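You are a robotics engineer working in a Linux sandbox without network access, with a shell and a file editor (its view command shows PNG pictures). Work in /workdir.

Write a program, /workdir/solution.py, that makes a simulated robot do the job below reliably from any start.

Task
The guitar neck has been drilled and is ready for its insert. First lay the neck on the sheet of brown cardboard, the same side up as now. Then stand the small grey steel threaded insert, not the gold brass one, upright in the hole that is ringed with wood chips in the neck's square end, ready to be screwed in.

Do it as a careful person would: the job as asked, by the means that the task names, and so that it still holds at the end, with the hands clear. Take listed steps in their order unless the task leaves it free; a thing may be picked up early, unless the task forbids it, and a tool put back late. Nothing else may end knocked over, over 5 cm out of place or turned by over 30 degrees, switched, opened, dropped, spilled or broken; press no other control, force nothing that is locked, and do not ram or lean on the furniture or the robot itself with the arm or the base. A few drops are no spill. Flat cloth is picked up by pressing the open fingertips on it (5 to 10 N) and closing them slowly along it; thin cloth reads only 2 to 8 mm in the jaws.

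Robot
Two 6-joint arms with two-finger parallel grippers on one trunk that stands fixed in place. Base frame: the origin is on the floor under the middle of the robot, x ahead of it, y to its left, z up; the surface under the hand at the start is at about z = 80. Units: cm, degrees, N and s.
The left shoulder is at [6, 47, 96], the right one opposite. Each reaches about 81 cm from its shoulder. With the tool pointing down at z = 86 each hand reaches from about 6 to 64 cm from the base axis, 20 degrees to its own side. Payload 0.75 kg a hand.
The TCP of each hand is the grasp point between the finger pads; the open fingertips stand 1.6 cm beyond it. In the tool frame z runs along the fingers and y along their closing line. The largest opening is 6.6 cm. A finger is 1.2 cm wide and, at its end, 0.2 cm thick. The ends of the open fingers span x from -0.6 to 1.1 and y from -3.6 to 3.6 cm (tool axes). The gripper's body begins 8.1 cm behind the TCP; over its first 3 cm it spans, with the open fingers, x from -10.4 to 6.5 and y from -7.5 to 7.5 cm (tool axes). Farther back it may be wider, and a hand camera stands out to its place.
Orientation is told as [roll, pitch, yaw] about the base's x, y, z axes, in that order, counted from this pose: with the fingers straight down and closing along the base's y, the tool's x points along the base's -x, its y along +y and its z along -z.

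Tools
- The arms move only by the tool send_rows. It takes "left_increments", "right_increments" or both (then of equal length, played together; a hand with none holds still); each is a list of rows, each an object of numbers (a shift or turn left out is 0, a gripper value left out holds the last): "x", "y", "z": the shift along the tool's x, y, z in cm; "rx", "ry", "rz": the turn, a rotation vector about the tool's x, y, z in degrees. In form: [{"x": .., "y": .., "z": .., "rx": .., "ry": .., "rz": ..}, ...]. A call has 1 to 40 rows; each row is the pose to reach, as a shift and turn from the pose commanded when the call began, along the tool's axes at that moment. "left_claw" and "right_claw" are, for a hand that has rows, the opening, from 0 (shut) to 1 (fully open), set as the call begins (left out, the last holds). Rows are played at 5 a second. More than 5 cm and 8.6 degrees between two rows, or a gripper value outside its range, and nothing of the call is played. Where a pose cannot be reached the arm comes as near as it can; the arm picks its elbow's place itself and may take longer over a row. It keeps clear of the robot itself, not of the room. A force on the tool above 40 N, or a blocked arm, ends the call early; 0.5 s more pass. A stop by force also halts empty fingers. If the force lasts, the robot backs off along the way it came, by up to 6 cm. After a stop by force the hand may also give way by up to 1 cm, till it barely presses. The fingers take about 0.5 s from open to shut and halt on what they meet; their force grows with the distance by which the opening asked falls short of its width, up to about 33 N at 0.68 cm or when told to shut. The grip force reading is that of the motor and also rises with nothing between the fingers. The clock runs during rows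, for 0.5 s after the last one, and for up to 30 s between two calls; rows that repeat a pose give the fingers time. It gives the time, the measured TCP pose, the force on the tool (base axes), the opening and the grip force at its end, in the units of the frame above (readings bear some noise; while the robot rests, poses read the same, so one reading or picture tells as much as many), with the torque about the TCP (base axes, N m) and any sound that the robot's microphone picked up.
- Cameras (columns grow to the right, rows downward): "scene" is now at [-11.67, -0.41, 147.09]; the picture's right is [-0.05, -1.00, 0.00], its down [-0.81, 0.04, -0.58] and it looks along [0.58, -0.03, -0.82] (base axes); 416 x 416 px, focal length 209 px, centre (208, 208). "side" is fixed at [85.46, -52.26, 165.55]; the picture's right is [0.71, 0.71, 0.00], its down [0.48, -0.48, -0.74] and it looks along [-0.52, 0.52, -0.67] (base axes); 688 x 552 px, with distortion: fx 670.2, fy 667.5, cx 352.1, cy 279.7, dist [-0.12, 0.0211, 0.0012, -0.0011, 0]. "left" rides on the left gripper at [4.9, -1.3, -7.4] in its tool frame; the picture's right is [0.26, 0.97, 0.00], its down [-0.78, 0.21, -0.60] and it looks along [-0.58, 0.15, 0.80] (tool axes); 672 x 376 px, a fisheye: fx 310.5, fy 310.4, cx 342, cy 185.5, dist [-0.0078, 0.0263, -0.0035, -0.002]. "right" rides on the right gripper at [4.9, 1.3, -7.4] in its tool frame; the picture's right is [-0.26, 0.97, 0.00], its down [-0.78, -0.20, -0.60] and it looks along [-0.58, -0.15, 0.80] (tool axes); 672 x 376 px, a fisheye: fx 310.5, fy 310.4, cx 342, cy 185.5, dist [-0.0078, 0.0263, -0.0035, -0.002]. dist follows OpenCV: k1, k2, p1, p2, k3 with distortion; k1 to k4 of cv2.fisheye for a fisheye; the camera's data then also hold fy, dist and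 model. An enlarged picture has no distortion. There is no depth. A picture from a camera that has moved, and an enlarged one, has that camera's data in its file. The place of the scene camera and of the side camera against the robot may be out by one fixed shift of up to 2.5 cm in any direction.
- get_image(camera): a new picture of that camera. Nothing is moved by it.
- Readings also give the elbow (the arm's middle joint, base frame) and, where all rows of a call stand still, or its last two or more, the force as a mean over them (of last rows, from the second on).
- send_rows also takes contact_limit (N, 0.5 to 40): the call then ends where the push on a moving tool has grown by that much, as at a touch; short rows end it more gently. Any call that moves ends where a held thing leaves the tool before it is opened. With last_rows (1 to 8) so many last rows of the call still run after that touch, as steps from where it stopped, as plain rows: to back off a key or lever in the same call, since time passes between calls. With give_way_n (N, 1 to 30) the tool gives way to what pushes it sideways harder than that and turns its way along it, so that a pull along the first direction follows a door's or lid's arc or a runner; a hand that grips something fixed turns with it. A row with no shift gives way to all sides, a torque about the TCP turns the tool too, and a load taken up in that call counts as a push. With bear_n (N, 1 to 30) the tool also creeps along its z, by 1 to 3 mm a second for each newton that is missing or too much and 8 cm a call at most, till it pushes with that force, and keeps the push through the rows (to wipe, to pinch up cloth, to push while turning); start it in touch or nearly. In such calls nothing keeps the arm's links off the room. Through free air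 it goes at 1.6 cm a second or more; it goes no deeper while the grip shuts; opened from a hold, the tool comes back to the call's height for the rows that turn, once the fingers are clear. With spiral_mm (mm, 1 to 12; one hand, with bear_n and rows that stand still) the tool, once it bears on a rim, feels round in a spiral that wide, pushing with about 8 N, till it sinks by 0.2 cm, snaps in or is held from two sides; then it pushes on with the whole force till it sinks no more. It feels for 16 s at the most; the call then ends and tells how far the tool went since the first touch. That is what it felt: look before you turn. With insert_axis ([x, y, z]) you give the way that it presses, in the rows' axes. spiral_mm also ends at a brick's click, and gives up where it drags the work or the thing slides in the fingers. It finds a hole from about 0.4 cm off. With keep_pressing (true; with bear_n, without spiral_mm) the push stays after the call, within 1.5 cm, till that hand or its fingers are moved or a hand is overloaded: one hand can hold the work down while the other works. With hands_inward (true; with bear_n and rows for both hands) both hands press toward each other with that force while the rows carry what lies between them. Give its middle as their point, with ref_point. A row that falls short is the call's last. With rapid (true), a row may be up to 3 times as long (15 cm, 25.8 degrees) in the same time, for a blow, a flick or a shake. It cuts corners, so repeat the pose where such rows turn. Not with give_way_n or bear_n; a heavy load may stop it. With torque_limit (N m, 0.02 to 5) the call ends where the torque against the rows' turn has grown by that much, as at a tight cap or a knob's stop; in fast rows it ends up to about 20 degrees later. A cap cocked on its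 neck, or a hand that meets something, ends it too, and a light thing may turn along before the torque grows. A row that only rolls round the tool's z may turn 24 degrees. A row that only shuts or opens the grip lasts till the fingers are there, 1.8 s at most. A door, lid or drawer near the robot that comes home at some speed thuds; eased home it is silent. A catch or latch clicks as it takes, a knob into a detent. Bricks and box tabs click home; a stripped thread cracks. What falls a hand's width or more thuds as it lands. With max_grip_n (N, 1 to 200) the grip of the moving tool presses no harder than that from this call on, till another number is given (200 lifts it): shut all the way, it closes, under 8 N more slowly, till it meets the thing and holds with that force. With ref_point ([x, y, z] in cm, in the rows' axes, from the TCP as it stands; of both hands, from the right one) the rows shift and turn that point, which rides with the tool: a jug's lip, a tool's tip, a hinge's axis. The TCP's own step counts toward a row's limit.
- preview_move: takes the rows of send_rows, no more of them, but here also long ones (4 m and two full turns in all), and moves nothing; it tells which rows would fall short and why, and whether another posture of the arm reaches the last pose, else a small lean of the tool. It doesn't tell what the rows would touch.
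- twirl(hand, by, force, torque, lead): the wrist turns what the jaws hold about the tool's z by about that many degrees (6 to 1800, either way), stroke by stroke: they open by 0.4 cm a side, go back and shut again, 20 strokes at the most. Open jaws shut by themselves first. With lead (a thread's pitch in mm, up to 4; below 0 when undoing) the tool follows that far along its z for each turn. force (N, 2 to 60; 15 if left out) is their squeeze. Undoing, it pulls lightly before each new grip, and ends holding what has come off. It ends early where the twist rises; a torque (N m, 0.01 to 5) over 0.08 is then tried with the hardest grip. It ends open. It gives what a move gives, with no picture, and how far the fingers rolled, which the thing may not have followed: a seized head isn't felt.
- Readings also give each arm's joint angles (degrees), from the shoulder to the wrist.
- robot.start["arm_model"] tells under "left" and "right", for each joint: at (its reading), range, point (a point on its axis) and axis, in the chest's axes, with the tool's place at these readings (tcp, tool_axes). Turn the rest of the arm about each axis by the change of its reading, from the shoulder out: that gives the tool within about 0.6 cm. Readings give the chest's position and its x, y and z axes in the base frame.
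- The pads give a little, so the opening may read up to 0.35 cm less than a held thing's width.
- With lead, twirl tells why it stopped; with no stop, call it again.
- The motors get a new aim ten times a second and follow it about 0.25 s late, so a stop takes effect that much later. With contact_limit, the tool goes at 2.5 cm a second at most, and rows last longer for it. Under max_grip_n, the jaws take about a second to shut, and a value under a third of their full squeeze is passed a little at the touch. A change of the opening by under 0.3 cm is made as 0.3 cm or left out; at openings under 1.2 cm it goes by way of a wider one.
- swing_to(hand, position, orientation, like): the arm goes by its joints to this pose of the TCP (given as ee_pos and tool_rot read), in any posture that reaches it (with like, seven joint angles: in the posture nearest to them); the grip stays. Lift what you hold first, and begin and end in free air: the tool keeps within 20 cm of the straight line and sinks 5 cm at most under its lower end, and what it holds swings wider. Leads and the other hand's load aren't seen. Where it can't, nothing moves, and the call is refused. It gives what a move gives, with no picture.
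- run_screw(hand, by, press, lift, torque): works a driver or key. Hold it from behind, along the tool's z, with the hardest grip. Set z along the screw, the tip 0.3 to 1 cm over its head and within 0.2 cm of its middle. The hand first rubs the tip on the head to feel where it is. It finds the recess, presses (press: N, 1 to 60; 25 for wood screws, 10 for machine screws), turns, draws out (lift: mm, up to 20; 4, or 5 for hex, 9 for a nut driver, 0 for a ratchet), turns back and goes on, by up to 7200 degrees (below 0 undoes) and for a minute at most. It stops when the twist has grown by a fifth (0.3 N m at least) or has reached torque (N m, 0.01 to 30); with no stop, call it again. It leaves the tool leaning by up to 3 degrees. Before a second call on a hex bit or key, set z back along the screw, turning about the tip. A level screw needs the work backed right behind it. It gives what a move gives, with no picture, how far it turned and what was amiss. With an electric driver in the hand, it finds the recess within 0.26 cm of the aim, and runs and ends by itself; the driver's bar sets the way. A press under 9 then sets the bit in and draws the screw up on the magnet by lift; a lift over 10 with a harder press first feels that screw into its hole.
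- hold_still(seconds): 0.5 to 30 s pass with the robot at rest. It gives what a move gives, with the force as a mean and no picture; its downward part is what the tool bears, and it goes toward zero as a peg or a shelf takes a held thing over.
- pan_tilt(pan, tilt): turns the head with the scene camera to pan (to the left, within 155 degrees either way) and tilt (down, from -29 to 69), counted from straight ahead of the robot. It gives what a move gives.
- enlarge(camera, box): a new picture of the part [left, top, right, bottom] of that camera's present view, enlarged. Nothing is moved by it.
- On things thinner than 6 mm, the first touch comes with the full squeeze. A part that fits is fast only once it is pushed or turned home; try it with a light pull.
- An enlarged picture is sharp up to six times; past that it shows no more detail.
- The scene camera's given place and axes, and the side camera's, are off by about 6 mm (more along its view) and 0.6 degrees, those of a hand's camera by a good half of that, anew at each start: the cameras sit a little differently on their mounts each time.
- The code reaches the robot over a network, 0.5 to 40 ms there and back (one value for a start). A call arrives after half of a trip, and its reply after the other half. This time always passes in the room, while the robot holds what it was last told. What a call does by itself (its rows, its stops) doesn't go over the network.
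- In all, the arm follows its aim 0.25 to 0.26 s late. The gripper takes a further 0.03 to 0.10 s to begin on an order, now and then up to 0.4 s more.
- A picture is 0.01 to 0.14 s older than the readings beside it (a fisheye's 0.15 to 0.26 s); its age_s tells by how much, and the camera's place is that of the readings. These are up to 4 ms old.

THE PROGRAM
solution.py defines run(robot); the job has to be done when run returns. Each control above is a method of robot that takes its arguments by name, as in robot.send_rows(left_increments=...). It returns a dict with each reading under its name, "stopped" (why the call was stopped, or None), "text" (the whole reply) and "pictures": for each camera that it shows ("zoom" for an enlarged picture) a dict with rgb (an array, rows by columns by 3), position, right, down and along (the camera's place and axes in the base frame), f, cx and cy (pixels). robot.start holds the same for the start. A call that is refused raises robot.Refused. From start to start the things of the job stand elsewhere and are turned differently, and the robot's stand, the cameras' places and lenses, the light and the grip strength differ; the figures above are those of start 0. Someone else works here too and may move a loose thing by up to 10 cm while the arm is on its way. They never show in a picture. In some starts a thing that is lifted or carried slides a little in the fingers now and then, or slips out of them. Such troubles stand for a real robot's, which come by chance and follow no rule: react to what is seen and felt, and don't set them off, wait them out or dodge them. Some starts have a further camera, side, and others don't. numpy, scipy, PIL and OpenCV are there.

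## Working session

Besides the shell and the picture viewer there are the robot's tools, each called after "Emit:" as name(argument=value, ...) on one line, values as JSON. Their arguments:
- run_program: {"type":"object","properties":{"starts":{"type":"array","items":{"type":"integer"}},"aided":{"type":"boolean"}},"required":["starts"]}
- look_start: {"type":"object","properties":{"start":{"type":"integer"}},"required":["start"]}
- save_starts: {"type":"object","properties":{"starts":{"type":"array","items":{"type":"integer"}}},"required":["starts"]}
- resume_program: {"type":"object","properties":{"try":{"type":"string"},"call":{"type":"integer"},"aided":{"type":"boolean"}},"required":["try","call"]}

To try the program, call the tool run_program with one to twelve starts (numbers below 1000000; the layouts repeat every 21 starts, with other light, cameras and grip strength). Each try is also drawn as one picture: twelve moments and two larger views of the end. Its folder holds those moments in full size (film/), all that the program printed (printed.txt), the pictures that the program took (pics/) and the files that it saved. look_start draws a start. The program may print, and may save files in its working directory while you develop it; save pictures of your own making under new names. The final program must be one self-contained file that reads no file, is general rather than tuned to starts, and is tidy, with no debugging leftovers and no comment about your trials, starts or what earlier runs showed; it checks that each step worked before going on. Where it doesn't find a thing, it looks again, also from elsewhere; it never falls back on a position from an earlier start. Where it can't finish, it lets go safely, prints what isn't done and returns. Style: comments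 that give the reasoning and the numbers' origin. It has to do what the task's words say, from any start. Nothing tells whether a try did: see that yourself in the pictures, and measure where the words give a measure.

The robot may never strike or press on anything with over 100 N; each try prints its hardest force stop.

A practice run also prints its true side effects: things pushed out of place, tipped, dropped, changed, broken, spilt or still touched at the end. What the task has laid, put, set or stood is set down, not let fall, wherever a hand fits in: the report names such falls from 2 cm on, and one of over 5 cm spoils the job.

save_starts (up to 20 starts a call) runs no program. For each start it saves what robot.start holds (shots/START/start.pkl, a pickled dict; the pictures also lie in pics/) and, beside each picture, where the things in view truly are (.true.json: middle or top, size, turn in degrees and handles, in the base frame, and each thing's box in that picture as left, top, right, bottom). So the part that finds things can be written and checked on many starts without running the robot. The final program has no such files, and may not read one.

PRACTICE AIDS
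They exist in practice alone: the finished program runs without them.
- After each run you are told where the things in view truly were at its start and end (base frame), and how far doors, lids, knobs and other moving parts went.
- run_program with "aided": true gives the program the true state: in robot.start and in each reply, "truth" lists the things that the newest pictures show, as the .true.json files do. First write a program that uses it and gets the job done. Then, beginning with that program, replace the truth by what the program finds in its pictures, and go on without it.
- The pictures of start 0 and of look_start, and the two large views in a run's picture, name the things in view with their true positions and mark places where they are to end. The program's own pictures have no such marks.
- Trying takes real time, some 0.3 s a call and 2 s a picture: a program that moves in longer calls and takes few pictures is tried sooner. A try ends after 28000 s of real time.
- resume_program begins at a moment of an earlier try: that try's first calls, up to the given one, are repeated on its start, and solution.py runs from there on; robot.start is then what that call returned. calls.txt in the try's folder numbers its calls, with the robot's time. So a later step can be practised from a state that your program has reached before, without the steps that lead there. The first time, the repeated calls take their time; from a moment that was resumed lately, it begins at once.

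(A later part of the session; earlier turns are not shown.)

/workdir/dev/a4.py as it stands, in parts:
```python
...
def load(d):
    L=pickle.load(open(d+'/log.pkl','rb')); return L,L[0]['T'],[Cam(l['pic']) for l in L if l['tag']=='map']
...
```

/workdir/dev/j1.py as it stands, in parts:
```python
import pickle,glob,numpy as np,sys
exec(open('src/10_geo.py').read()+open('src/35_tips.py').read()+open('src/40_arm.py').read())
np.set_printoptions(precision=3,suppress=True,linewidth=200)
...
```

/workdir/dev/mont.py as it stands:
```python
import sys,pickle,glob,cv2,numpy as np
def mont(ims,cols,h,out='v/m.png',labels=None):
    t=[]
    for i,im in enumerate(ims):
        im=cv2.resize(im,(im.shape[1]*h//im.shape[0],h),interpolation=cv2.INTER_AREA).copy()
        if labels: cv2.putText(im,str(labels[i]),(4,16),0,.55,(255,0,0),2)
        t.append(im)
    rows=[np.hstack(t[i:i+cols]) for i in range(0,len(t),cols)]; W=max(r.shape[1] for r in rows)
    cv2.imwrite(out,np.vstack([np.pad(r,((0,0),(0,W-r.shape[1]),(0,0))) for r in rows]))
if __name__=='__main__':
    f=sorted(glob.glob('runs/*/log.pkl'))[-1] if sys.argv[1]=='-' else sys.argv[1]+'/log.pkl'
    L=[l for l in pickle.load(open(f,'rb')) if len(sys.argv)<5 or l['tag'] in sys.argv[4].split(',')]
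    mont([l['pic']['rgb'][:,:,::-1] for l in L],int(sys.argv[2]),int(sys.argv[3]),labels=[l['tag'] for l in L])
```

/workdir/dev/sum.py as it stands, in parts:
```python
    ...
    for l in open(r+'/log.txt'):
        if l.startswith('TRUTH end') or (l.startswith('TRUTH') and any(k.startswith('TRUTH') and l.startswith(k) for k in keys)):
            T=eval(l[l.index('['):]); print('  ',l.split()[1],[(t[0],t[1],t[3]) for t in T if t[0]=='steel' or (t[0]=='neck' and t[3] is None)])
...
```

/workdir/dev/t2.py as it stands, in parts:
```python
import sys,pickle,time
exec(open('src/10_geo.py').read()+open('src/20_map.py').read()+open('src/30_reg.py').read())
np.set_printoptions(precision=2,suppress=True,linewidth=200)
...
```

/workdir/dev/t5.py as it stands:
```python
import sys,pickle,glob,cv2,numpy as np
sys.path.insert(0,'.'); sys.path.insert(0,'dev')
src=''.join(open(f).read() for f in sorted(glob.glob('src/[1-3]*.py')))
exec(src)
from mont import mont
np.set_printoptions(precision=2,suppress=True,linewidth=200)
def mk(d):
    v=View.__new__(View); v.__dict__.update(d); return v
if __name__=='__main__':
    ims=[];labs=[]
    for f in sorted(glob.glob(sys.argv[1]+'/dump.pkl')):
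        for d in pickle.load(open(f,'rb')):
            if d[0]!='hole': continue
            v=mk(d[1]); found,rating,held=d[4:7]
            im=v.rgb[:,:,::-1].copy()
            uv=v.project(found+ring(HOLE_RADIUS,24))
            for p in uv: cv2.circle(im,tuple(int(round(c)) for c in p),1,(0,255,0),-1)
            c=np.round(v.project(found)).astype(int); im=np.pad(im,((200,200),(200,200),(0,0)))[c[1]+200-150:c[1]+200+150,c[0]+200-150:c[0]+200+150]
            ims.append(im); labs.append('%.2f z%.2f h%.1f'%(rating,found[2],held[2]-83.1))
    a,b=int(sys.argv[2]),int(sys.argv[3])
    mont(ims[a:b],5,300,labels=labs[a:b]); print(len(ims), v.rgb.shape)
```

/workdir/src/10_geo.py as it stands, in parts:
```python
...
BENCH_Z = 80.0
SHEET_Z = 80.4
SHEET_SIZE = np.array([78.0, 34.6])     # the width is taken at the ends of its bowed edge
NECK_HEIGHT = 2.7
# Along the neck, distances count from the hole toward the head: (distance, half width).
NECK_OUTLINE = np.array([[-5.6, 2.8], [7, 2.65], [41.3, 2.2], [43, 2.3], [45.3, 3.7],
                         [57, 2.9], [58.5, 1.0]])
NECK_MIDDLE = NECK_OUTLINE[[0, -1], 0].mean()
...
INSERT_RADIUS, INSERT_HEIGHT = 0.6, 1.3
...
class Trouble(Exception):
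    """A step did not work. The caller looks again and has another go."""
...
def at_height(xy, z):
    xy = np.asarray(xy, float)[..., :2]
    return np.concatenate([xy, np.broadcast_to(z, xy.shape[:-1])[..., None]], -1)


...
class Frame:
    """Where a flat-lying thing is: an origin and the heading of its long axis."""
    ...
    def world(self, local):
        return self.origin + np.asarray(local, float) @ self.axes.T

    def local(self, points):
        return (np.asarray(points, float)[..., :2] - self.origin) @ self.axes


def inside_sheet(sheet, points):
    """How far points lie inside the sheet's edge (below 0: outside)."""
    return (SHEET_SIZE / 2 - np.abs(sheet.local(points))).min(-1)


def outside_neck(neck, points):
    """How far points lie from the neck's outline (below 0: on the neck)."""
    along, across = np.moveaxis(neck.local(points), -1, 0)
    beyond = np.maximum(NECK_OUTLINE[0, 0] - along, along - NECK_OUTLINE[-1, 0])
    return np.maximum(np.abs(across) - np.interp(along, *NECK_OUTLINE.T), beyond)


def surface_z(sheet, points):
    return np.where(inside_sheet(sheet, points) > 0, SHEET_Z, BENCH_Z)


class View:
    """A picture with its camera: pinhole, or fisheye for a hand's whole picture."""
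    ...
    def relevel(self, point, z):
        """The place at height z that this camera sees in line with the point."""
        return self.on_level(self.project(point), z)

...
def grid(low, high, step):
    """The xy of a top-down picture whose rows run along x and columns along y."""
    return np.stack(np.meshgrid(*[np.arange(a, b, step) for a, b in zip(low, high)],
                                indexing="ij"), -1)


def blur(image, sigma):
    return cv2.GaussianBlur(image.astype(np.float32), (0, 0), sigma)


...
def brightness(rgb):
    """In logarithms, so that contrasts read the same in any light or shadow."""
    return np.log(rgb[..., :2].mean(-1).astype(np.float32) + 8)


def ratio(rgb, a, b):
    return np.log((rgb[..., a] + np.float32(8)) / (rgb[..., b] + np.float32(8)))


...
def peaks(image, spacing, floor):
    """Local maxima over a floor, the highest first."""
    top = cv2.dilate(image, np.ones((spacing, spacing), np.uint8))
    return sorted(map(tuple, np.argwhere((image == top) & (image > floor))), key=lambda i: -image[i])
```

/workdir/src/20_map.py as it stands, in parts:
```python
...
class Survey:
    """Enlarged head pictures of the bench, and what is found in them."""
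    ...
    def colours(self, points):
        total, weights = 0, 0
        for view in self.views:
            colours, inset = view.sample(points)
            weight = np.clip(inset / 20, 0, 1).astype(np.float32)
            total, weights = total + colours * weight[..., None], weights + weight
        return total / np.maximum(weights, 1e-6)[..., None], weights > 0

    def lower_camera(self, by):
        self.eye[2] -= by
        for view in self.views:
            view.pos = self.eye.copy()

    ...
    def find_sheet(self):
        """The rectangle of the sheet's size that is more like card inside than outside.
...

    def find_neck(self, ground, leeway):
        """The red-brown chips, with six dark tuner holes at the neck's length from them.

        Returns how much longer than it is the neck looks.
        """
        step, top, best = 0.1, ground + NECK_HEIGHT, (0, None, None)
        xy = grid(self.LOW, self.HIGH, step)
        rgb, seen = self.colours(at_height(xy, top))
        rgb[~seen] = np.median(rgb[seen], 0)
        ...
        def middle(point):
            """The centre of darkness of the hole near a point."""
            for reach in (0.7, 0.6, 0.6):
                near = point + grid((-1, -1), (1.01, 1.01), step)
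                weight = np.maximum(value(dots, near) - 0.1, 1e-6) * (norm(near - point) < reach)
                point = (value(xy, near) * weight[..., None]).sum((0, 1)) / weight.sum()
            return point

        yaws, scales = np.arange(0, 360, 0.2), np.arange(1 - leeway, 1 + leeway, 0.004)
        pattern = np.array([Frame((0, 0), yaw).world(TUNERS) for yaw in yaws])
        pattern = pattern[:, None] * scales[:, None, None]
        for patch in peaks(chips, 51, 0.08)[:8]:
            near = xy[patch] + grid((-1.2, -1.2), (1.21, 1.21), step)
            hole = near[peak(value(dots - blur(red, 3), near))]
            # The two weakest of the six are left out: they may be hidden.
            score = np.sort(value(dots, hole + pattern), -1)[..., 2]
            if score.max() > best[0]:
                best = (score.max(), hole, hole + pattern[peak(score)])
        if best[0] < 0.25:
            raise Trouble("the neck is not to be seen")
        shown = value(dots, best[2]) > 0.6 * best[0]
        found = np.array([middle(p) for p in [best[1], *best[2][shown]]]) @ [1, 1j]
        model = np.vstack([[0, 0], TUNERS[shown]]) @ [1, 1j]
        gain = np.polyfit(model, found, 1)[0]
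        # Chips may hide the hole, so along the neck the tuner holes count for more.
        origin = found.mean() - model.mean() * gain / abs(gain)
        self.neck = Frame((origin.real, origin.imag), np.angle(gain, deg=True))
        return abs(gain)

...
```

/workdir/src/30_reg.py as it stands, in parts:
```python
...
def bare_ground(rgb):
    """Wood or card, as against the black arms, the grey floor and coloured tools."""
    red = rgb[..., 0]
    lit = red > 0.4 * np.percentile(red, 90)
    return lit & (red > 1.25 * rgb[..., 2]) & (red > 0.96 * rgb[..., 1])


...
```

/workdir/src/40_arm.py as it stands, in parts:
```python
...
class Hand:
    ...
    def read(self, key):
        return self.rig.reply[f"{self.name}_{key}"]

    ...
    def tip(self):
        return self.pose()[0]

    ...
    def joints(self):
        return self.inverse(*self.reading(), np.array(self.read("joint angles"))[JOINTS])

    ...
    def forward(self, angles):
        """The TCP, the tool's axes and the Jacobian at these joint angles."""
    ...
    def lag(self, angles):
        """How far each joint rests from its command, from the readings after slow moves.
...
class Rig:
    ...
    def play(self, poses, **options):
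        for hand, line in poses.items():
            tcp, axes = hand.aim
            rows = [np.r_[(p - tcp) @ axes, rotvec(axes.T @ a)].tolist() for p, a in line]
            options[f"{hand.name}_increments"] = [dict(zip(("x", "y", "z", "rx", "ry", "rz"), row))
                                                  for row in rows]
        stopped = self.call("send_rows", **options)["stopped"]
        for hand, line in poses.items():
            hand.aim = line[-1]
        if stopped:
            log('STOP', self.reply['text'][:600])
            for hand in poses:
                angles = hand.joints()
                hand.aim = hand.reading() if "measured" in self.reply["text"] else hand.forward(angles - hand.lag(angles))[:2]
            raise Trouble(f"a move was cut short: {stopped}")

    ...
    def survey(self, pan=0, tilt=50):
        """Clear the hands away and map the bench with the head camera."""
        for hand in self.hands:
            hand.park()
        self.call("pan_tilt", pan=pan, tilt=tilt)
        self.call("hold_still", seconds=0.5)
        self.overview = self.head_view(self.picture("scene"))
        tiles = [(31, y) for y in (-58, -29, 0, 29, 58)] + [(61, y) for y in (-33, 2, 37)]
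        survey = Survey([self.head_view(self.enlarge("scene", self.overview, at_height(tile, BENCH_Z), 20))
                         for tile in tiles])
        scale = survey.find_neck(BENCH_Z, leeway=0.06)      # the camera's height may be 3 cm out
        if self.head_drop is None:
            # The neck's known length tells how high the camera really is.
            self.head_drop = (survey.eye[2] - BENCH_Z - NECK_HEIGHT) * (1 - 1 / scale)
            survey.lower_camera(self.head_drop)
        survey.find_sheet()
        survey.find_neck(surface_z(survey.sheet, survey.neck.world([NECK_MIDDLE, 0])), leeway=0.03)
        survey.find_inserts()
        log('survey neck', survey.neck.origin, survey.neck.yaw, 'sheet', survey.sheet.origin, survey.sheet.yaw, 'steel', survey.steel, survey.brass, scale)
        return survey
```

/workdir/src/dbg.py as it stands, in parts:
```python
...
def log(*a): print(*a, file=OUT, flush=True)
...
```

View /workdir/runs/028_start2/film.png

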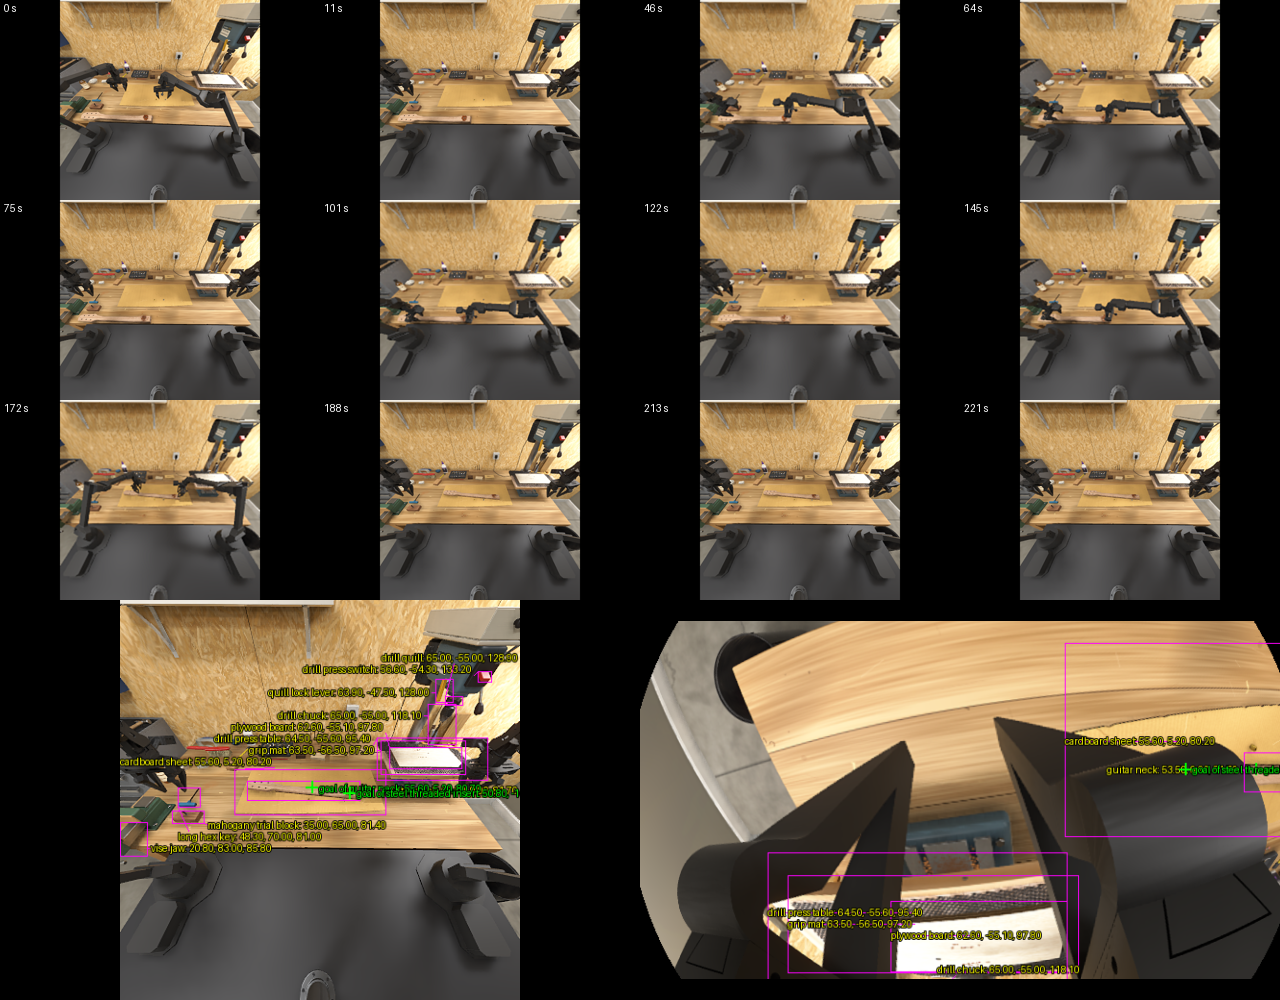

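```bash
cd /workdir && cat > dev/t7.py <<'EOF'
# top-down crops of the last survey of runs, round the hole
import sys
sys.path.insert(0,'dev')
from t5 import *
import re
def surveys(r):
    L=pickle.load(open(r+'/log.pkl','rb')); Z=[l['pic'] for l in L if l['tag']=='scene_zoom']; drop=None; out=[]
    S=Survey([View(p) for p in Z[:8]]); sc=S.find_neck(BENCH_Z,.06); drop=(S.eye[2]-82.7)*(1-1/sc)
    for k in range(0,len(Z)-7,8):
        S=Survey([View(p) for p in Z[k:k+8]]); S.lower_camera(drop); out.append(S)
    return out
if __name__=='__main__':
    ims=[];labs=[]
    for r in sys.argv[1:]:
        S=surveys(r)[-1]
        m=[l for l in open(r+'/log.txt') if l.startswith('survey neck')][-1]
        o=np.array(re.search(r'\[(.*?)\]',m).group(1).split(),float)
        rgb,_=S.colours(at_height(o+grid((-7,-7),(7,7),0.035),83.1))
        ims.append(rgb[::-1,::-1,::-1].astype(np.uint8)); labs.append(r[5:])
    mont(ims,4,400,labels=labs)
EOF
python3 dev/t7.py runs/028_start{2,13,0,1,5,7,8,10}
```

```text
(no output)
```

View /workdir/v/m.png

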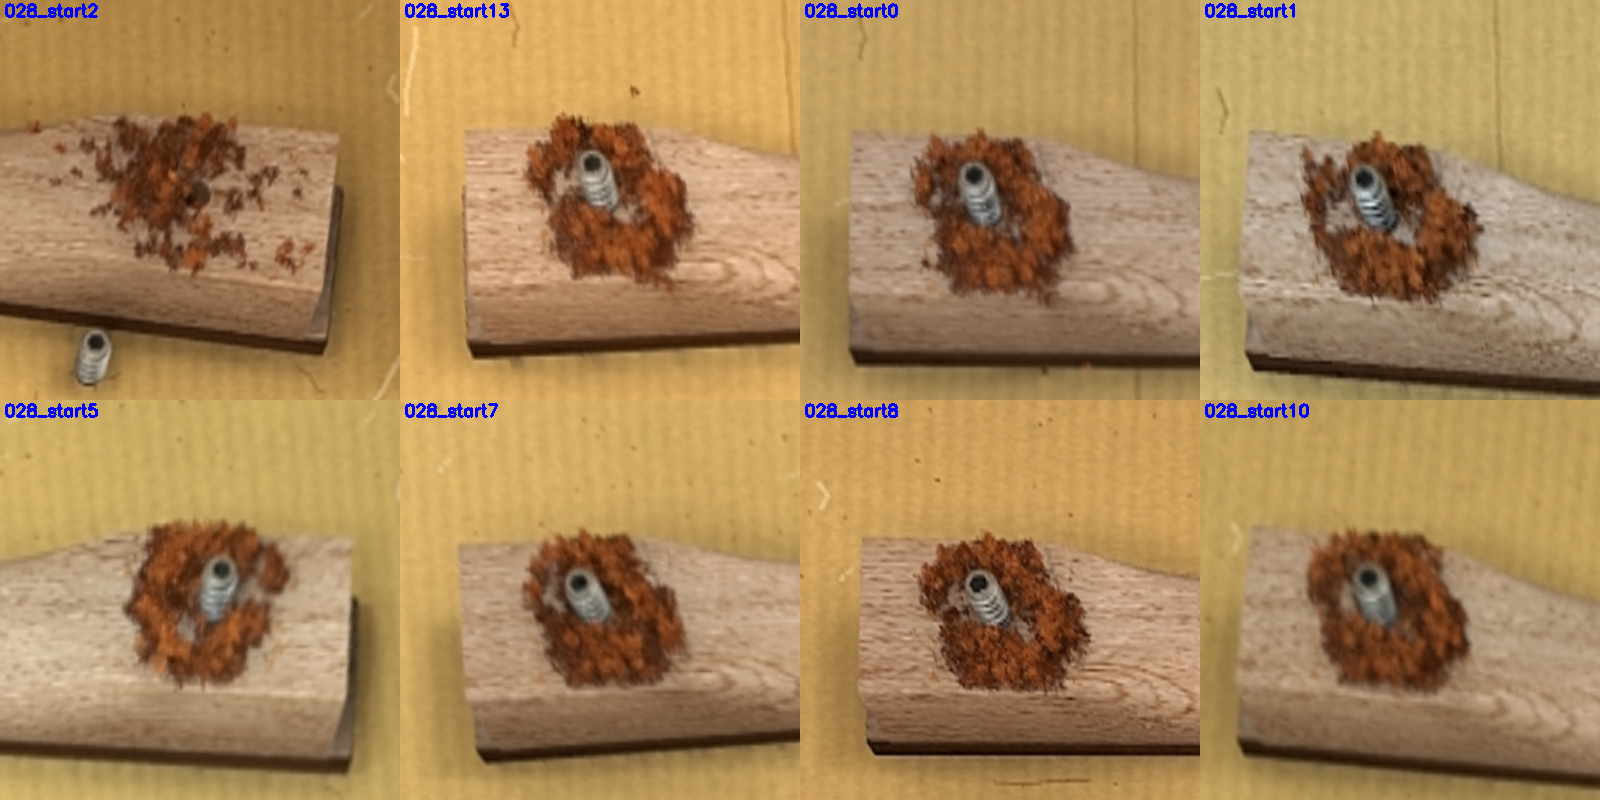

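```bash
cd /workdir && cat > dev/t8.py <<'EOF'
import sys
sys.path.insert(0,'dev')
from t7 import *
ims=[];labs=[]
for r in sys.argv[1:]:
    SS=surveys(r); S=SS[-1]; S.find_sheet()
    xy=grid((25,-45),(85,50),0.1); rgb,seen=S.colours(at_height(xy,81))
    red,yel=blur(ratio(rgb,0,1),1.5),blur(ratio(rgb,1,2),1.5)
    card=inside_sheet(S.sheet,xy)>1
    r0,y0=np.median(red[card]),np.median(yel[card])
    s=np.minimum((r0-red)/0.15,(y0-yel)/0.45)
    print(r,'card',round(r0,2),round(y0,2),'max on sheet',s[card].max().round(2),'area>.5',(s[card]>.5).sum()/100,'area>.3',(s[card]>.3).sum()/100)
    im=np.clip(s*255,0,255).astype(np.uint8)
    ims.append(np.hstack([rgb[::-1,::-1,::-1].astype(np.uint8),np.dstack([im[::-1,::-1]]*3)])); labs.append(r[5:])
mont(ims[:4],1,400,labels=labs)
EOF
python3 dev/t8.py runs/028_start{2,13,1,5,0,7,8,9,10,14}
```

```text
runs/028_start2 card 0.24 0.56 max on sheet 1.01 area>.5 1.86 area>.3 21.44
runs/028_start13 card 0.25 0.54 max on sheet 1.02 area>.5 1.69 area>.3 6.1
runs/028_start1 card 0.12 0.42 max on sheet 0.98 area>.5 1.72 area>.3 9.07
runs/028_start5 card 0.14 0.48 max on sheet 1.0 area>.5 1.39 area>.3 15.95
runs/028_start0 card 0.19 0.46 max on sheet 1.01 area>.5 1.82 area>.3 5.71
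runs/028_start7 card 0.2 0.52 max on sheet 1.0 area>.5 1.47 area>.3 38.95
runs/028_start8 card 0.24 0.53 max on sheet 1.02 area>.5 1.58 area>.3 18.74
runs/028_start9 card 0.19 0.51 max on sheet 0.97 area>.5 1.56 area>.3 9.55
runs/028_start10 card 0.19 0.52 max on sheet 1.02 area>.5 1.77 area>.3 15.41
runs/028_start14 card 0.25 0.56 max on sheet 1.0 area>.5 1.25 area>.3 15.55
```

View /workdir/v/m.png

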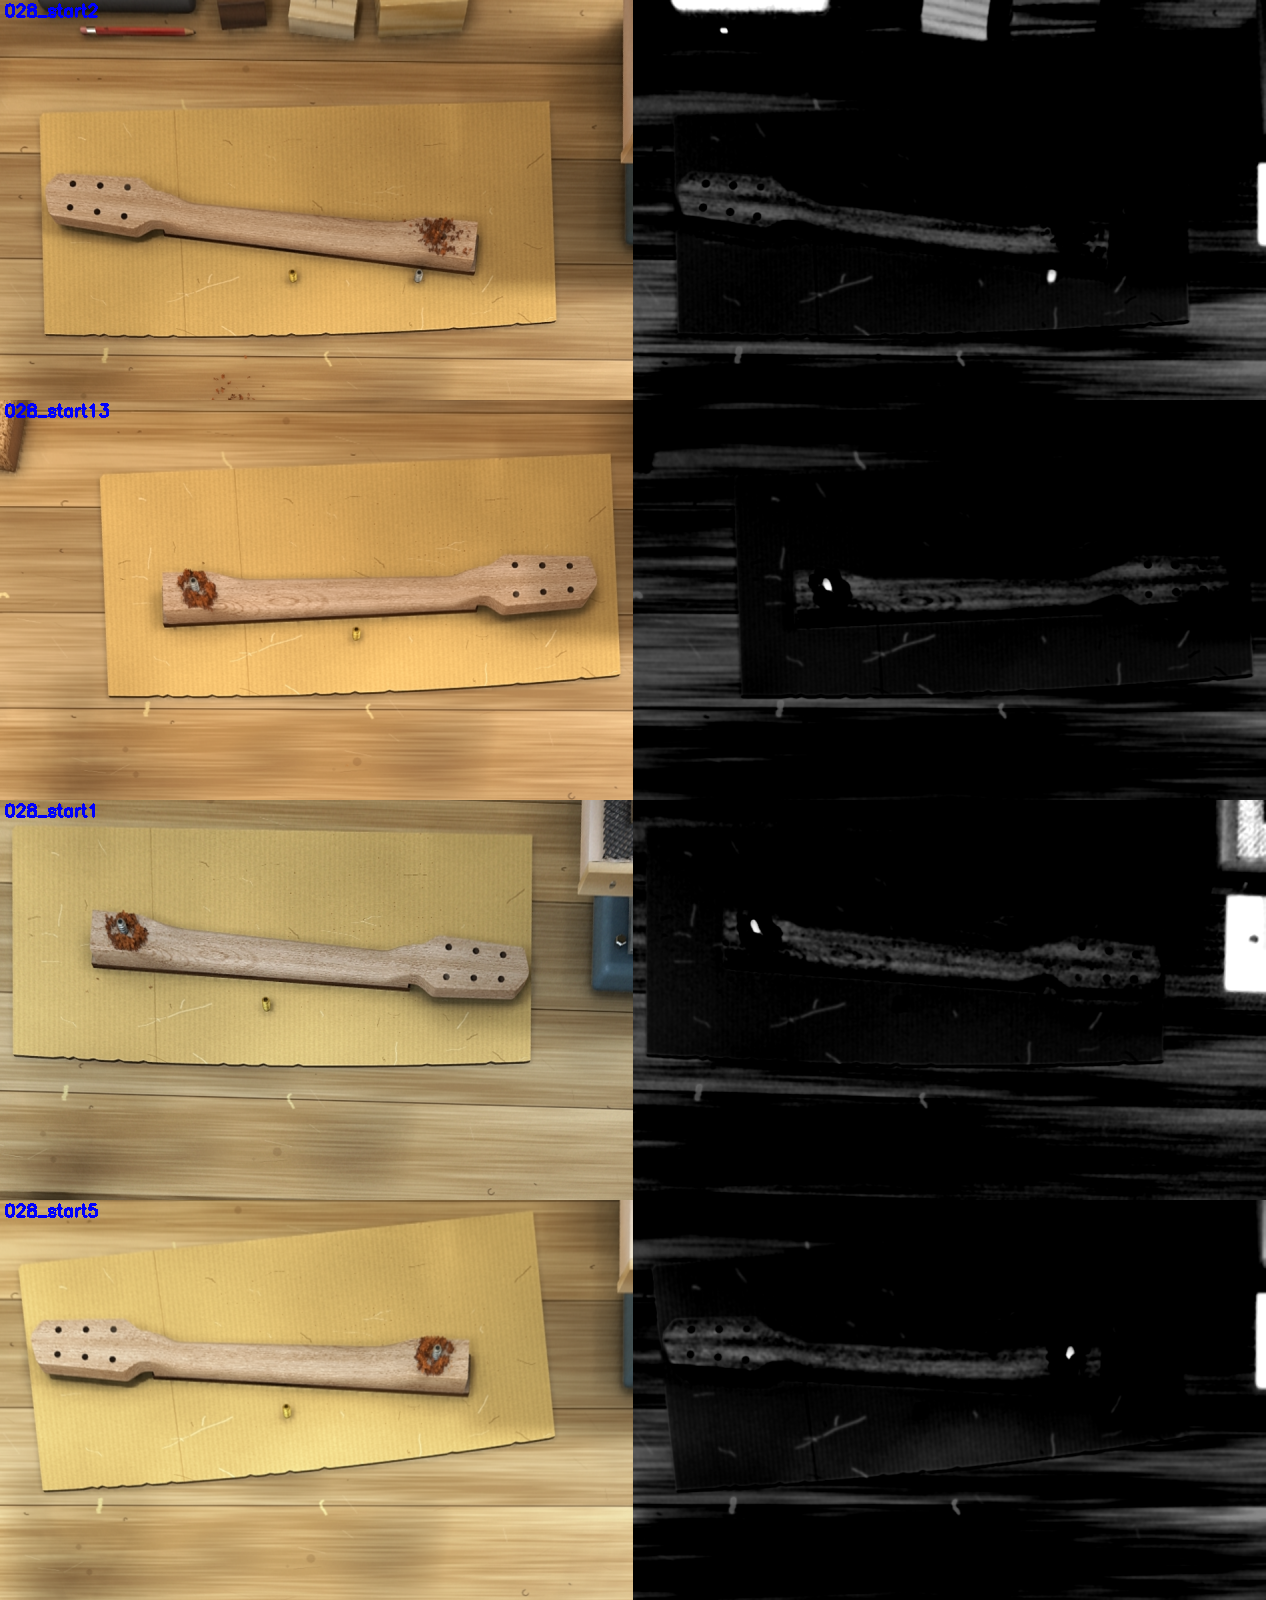

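```bash
cd /workdir && cat > dev/t9.py <<'EOF'
# side profile of the neck: brightness across the near side against height
import sys
sys.path.insert(0,'dev')
from t7 import *
for r in sorted(glob.glob('runs/028*')):
    SS=surveys(r)
    for k,S in enumerate(SS[:2]):
        S.find_sheet(); S.find_neck(BENCH_Z,.06); g=float(surface_z(S.sheet,S.neck.world([NECK_MIDDLE,0]))); S.find_neck(g,.03)
        side=np.sign(S.neck.local(S.eye)[1]); out=[]
        for lo,hi in ((-4.5,5),(5,20),(20,38)):
            d=np.arange(lo,hi,0.1); z=np.arange(-1,2.5,0.03)
            P=S.neck.world(np.c_[d,side*np.interp(d,*NECK_OUTLINE.T)])
            rgb,_=S.colours(at_height(np.broadcast_to(P,(len(z),)+P.shape),(g+z)[:,None]))
            prof=blur(brightness(rgb),2).mean(1); gr=np.gradient(prof)/.03
            out+=[z[gr.argmax()],gr.max(),z[gr.argmin()]]
        print(r[9:],k,g,np.array(out))
EOF
python3 dev/t9.py
```

```text
start0 0 80.0 [0.65 2.59 0.2  0.68 3.19 0.26 0.74 2.88 0.29]
start0 1 80.4 [ 0.44  2.98 -0.04  0.47  3.76  0.02  0.59  3.32  0.11]
start1 0 80.0 [0.62 3.53 0.14 0.68 5.03 0.17 0.74 4.18 0.23]
start1 1 80.4 [0.56 3.84 0.05 0.59 5.26 0.08 0.68 4.57 0.14]
start10 0 80.0 [0.56 2.55 0.11 0.59 3.06 0.17 0.68 2.93 0.23]
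start10 1 80.4 [ 0.26  2.7  -0.22  0.35  3.36 -0.07  0.5   2.89  0.05]
start13 0 80.0 [0.62 2.82 0.11 0.65 3.73 0.17 0.71 3.34 0.2 ]
start13 1 80.4 [0.53 3.16 0.02 0.56 4.09 0.08 0.65 3.54 0.17]
start14 0 80.0 [0.71 3.55 0.2  0.74 4.8  0.23 0.77 4.01 0.23]
start14 1 80.4 [0.53 3.82 0.02 0.59 5.96 0.08 0.68 4.34 0.17]
start2 0 80.0 [0.65 3.41 0.2  0.71 3.76 0.2  0.68 4.7  0.26]
start2 1 80.0 [ 0.44  3.4  -0.04  0.56  3.6   0.05  0.65  4.95  0.2 ]
start5 0 80.0 [0.59 2.57 0.14 0.65 3.01 0.2  0.68 4.11 0.29]
start5 1 80.4 [ 0.47  2.96 -0.01  0.53  3.51  0.08  0.59  4.61  0.17]
start7 0 80.0 [0.62 2.6  0.14 0.62 3.46 0.17 0.71 3.09 0.26]
start7 1 80.4 [ 0.47  3.04 -0.01  0.53  3.71  0.08  0.62  3.24  0.17]
start8 0 80.0 [0.68 3.5  0.17 0.71 5.14 0.2  0.74 3.99 0.23]
start8 1 80.4 [0.53 3.45 0.02 0.59 5.67 0.08 0.71 4.66 0.17]
start9 0 80.0 [0.62 3.01 0.14 0.68 4.   0.17 0.74 3.54 0.23]
start9 1 80.4 [ 0.47  3.46 -0.04  0.53  4.51  0.02  0.65  3.71  0.14]
```

```bash
cd /workdir && python3 - <<'EOF'
p='src/20_map.py'; s=open(p).read()
s=s.replace("def find_neck(self, ground, leeway):","def find_neck(self, ground):")
s=s.replace("""        yaws, scales = np.arange(0, 360, 0.2), np.arange(1 - leeway, 1 + leeway, 0.004)
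""","""        # The camera's height may be 3 cm out, and the dark spot among the chips 2 cm.
        yaws, scales = np.arange(0, 360, 0.2), np.arange(0.94, 1.06, 0.004)
""")
s=s.replace("peaks(chips, 51, 0.08)[:8]","peaks(chips, 51, 0.04)[:12]")
a=s.index("        # Chips may hide the hole")
s=s[:a]+'''        # Chips or the insert may hide the hole, so the neck is placed by its tuner holes, and
        # turned about them till the edge of its dark fingerboard fits.
        pivot, own = (np.array([c.real, c.imag]) for c in (found[1:].mean(), model[1:].mean()))
        necks = [Frame(pivot - Frame((0, 0), yaw).world(own), yaw)
                 for yaw in np.angle(gain, deg=True) + np.arange(-3, 3, 0.04)]
        along = np.arange(-4.5, 20, 0.2)
        side = np.sign(necks[0].local(self.eye)[1]) * np.interp(along, *NECK_OUTLINE.T)
        edges = np.array([neck.world(np.c_[along, side]) for neck in necks])
        under, over = (brightness(self.colours(at_height(edges, ground + FINGERBOARD + z))[0])
                       for z in (-0.15, 0.15))
        self.neck = necks[np.argmax((over - under).mean(1))]
        return abs(gain)

    def find_inserts(self):
        """The feet of both inserts, by colour against the card's, which takes out the light's cast."""
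        step = 0.1
        xy = grid(self.LOW, self.HIGH, step)
        rgb, seen = self.colours(at_height(xy, SHEET_Z + INSERT_HEIGHT / 2))
        inside = inside_sheet(self.sheet, xy)
        card = seen & (inside > 1) & bare_ground(rgb)
        if not card.any():
            return
        light, red, yellow = (layer - np.median(layer[card]) for layer in (
            blur(brightness(rgb), 1.5), blur(ratio(rgb, 0, 1), 1.5), blur(ratio(rgb, 1, 2), 1.5)))

        def spot(likeness):
            """The foot of the likeliest blob of an insert's size. Off the sheet lies other metal."""
            likeness = likeness * (seen & (light > -1.5))       # the black fingers are grey too
            count, labels, boxes, middles = cv2.connectedComponentsWithStats((likeness > 0.55).astype(np.uint8))
            spots = []
            for label in range(1, count):
                area, length = boxes[label, 4] * step ** 2, boxes[label, 2:4].max() * step
                place = self.LOW + step * middles[label, ::-1]
                margin = min(inside_sheet(self.sheet, place), 0)
                # Seen at a slant, a whole one covers about 2 cm2; the neck may hide most of it.
                if (0.3 if margin == 0 else 1.1) < area < 3.5 and length < 3 and margin > -10:
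                    spots.append((min(area, 1.5) + 0.3 * margin, *place))
            return self.foot_of(np.array(max(spots)[1:])) if spots else None

        # Steel is 0.15 less red and 0.45 less yellow than card; the pale neck is only the latter.
        self.steel = spot(np.minimum(-red / 0.15, -yellow / 0.45))
        # Brass is 0.3 more yellow than card; so are chips, but they are far redder as well.
        self.brass = spot(np.minimum(yellow / 0.3, (0.2 - red) / 0.15))

    def foot_of(self, middle):
        """Where an insert stands whose middle was seen as if it stood on the sheet."""
        level = SHEET_Z + INSERT_HEIGHT / 2
        on_neck = self.relevel(middle, level, level + NECK_HEIGHT)
        if outside_neck(self.neck, on_neck) < -0.6:
            return at_height(on_neck, SHEET_Z + NECK_HEIGHT)
        ground = surface_z(self.sheet, middle)
        return at_height(self.relevel(middle, level, ground + INSERT_HEIGHT / 2), ground)
'''
open(p,'w').write(s)
p='src/10_geo.py'; s=open(p).read()
s=s.replace("NECK_HEIGHT = 2.7\n","NECK_HEIGHT = 2.7\nFINGERBOARD = 0.6                       # the height of the dark stripe at the foot of its sides\n")
open(p,'w').write(s)
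p='src/40_arm.py'; s=open(p).read()
s=s.replace("survey.find_neck(BENCH_Z, leeway=0.06)      # the camera's height may be 3 cm out","survey.find_neck(BENCH_Z)")
s=s.replace("[NECK_MIDDLE, 0])), leeway=0.03)","[NECK_MIDDLE, 0])))")
a=s.index("            log('STOP'"); b=s.index('            raise Trouble(f"a move was cut')
s=s[:a]+'''            log('STOP', stopped, [(h.name, h.tip(), h.read('opening')) for h in poses])
            for hand in poses:
                # After a stop the motors only bear the arm's weight, where it has got to.
                hand.way, angles = np.zeros(6), hand.joints()
                hand.aim = hand.forward(angles - hand.lag(angles))[:2]
'''+s[b:]
open(p,'w').write(s)
EOF
sed -i 's/find_neck(BENCH_Z,.06)/find_neck(BENCH_Z)/' dev/t7.py
cat > dev/t4.py <<'EOF'
# offline: all surveys of some runs against the truth
import sys
sys.path.insert(0,'dev')
from t7 import *
def truths(r):
    T=[eval(l[l.index('['):]) for l in open(r+'/log.txt') if l.startswith(('TRUTH survey','TRUTH end'))]
    return T
for r in sorted(glob.glob(sys.argv[1])):
    TT=truths(r)
    for k,S in enumerate(surveys(r)):
        S.find_neck(BENCH_Z); S.find_sheet(); sc=S.find_neck(surface_z(S.sheet,S.neck.world([NECK_MIDDLE,0]))); S.find_inserts()
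        out=''
        if k<len(TT):
            T=TT[k]; g=[t for t in T if t[0]=='guitar'][0]; st=[t for t in T if t[0]=='steel']
            h=[t for t in T if t[0]=='neck' and t[3] is None]
            out='mid %s'%(S.neck.world([26.35,0])-g[1][:2])
            if h: out+=' hole %s'%(S.neck.origin-h[0][1][:2])
            if st and S.steel is not None: out+=' steel %s'%(S.steel+[0,0,.65]-st[0][1])
        print(r[9:],k,out,'| steel',S.steel,'brass',S.brass)
EOF
python3 dev/t4.py 'runs/028*'
```

```text
start0 0 mid [ 0.24 -0.8 ] hole [ 0.12 -0.77] steel [ 0.37 -0.6   0.05] | steel [49.37 -9.2  80.4 ] brass [49.68  0.84 80.4 ]
start0 1 mid [ 0.42 -0.79] hole [ 0.38 -0.75] steel [ 0.39 -0.6   0.05] | steel [49.39 -9.2  80.4 ] brass [49.7   0.85 80.4 ]
start0 2 mid [ 0.42 -0.79] hole [ 0.37 -0.75] steel [ 0.29 -0.7   0.05] | steel [43.89 -2.9  80.4 ] brass [49.71  0.86 80.4 ]
start0 3 mid [ 0.41 -0.77] hole [ 0.36 -0.82] steel [ 0.34 -0.48  0.05] | steel [56.04 22.22 83.1 ] brass [49.71  0.84 80.4 ]
start1 0 mid [0.2  1.03] hole [1.01 0.97] steel [0.71 0.65 0.05] | steel [54.11 -0.05 80.4 ] brass [54.29  9.96 80.4 ]
start1 1 mid [0.83 0.23] hole [1.76 0.17] steel [0.71 0.65 0.05] | steel [54.11 -0.05 80.4 ] brass [54.25  9.97 80.4 ]
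start1 2 mid [0.83 0.23] hole [1.78 0.16] steel [0.85 0.71 0.05] | steel [51.75  6.41 80.4 ] brass [54.25  9.96 80.4 ]
start1 3 mid [0.83 0.23] hole [1.77 0.16] steel [0.77 0.59 0.05] | steel [54.87  1.49 80.4 ] brass [54.27  9.96 80.4 ]
start1 4 mid [0.93 0.21] hole [1.77 0.15] steel [1.84 0.7  0.05] | steel [62.74 30.3  83.1 ] brass [54.26  9.95 80.4 ]
start10 0 mid [ 0.55 -0.22] hole [ 0.65 -0.27] steel [ 0.93 -0.06  0.05] | steel [69.13  8.74 80.4 ] brass [68.11 -1.27 80.4 ]
start10 1 mid [ 0.68 -0.4 ] hole [ 0.93 -0.49] steel [ 0.94 -0.05  0.05] | steel [69.14  8.75 80.4 ] brass [68.14 -1.24 80.4 ]
start10 2 mid [ 0.69 -0.4 ] hole [ 0.96 -0.49] steel [ 0.95 -0.1   0.05] | steel [48.45 18.8  80.4 ] brass [68.15 -1.25 80.4 ]
start10 3 mid [ 0.73 -0.41] hole [ 0.97 -0.41] steel [1.06 0.04 0.05] | steel [56.06 24.04 83.1 ] brass [68.15 -1.24 80.4 ]
start13 0 mid [-0.83 -1.1 ] hole [-0.65 -1.09] steel [-1.05 -1.06  0.05] | steel [ 49.85 -13.46  80.4 ] brass [49.61 -3.51 80.4 ]
start13 1 mid [-0.93 -1.21] hole [-0.74 -1.17] steel [-0.95 -1.07  0.05] | steel [ 50.15 -13.47  80.4 ] brass [49.8  -3.48 80.4 ]
start13 2 mid [-0.94 -1.2 ] hole [-0.76 -1.17] steel [-0.82 -1.19  0.05] | steel [43.88 -2.89 80.4 ] brass [49.82 -3.48 80.4 ]
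start13 3  | steel [54.34 19.9  83.1 ] brass [49.82 -3.49 80.4 ]
start14 0 mid [-2.68 -1.24] hole [-2.53 -1.25] steel [-2.92 -1.27  0.05] | steel [60.08 15.73 80.4 ] brass [59.98  5.73 80.4 ]
start14 1 mid [-2.75 -1.26] hole [-2.6  -1.21] steel [-3.02 -1.29  0.05] | steel [60.08 15.71 80.4 ] brass [60.08  5.71 80.4 ]
start14 2 mid [-2.76 -1.26] hole [-2.6  -1.22] steel [-2.87 -1.29  0.05] | steel [53.03 17.91 80.4 ] brass [60.1   5.72 80.4 ]
start14 3 mid [-2.73 -1.26] hole [-2.54 -1.22] steel [-2.64 -1.3   0.05] | steel [43.46 29.   83.1 ] brass [60.08  5.71 80.4 ]
start2 0 mid [-2.5   0.33] hole [-2.74  0.29] steel [-3.22  0.13  0.05] | steel [43.68 -3.97 80.4 ] brass [43.47  6.01 80.4 ]
start2 1 mid [-2.58  0.36] hole [-2.76  0.32] steel [-3.22  0.15  0.05] | steel [43.68 -3.95 80.4 ] brass [43.46  5.99 80.4 ]
start2 2 mid [-2.52  0.31] hole [-2.78  0.37] steel [-3.21  0.15  0.05] | steel [43.69 -3.95 80.4 ] brass [43.46  5.99 80.4 ]
start2 3 mid [-3.12  0.04] hole [-3.3   0.05] steel [-3.18  0.14  0.05] | steel [43.72 -3.96 80.4 ] brass [43.51  6.01 80.4 ]
start2 4 mid [-3.12  0.04] hole [-3.3   0.05] steel [-3.22  0.22  0.05] | steel [ 43.48 -12.88  80.4 ] brass [43.49  6.   80.4 ]
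start2 5 mid [-3.13  0.05] hole [-3.31  0.05] steel [-3.21  0.22  0.05] | steel [ 43.49 -12.88  80.4 ] brass [43.49  6.01 80.4 ]
start5 0 mid [-0.25  1.07] hole [-0.2   1.02] steel [-0.16  0.93  0.05] | steel [54.14 -3.07 80.4 ] brass [53.22  6.89 80.4 ]
start5 1 mid [-0.01  1.22] hole [-0.02  1.19] steel [-0.15  0.94  0.05] | steel [54.15 -3.06 80.4 ] brass [53.27  6.89 80.4 ]
start5 2 mid [-0.04  1.24] hole [-0.03  1.22] steel [-0.03  0.94  0.05] | steel [ 58.97 -14.96  83.1 ] brass [53.28  6.9  80.4 ]
start7 0 mid [1.96 0.53] hole [1.97 0.48] steel [1.61 0.43 0.05] | steel [65.91 21.53 80.4 ] brass [66.62 11.62 80.4 ]
start7 1 mid [1.81 0.47] hole [1.84 0.48] steel [1.65 0.47 0.05] | steel [65.95 21.57 80.4 ] brass [66.62 11.64 80.4 ]
start7 2 mid [1.88 0.49] hole [1.84 0.4 ] steel [1.86 0.48 0.05] | steel [44.36 33.18 83.1 ] brass [66.63 11.63 80.4 ]
start8 0 mid [-2.    1.37] hole [-1.56  1.4 ] steel [-2.14  0.94  0.05] | steel [60.86 17.94 80.4 ] brass [60.74  8.   80.4 ]
start8 1 mid [-2.    1.21] hole [-1.5   1.25] steel [-2.05  0.96  0.05] | steel [60.95 17.96 80.4 ] brass [60.82  8.   80.4 ]
start8 2 mid [-2.   1.2] hole [-1.49  1.24] steel [-1.55  1.23  0.05] | steel [44.95 30.93 83.1 ] brass [60.84  8.   80.4 ]
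start9 0 mid [0.56 2.98] hole [0.79 2.99] steel [0.95 3.09 0.05] | steel [63.95 20.09 80.4 ] brass [63.81  9.96 80.4 ]
start9 1 mid [0.72 2.76] hole [1.06 2.8 ] steel [0.92 3.07 0.05] | steel [63.92 20.07 80.4 ] brass [63.86  9.95 80.4 ]
start9 2 mid [0.78 2.77] hole [1.09 2.81] steel [1.08 3.21 0.05] | steel [47.58 33.81 83.1 ] brass [63.91  9.92 80.4 ]
```

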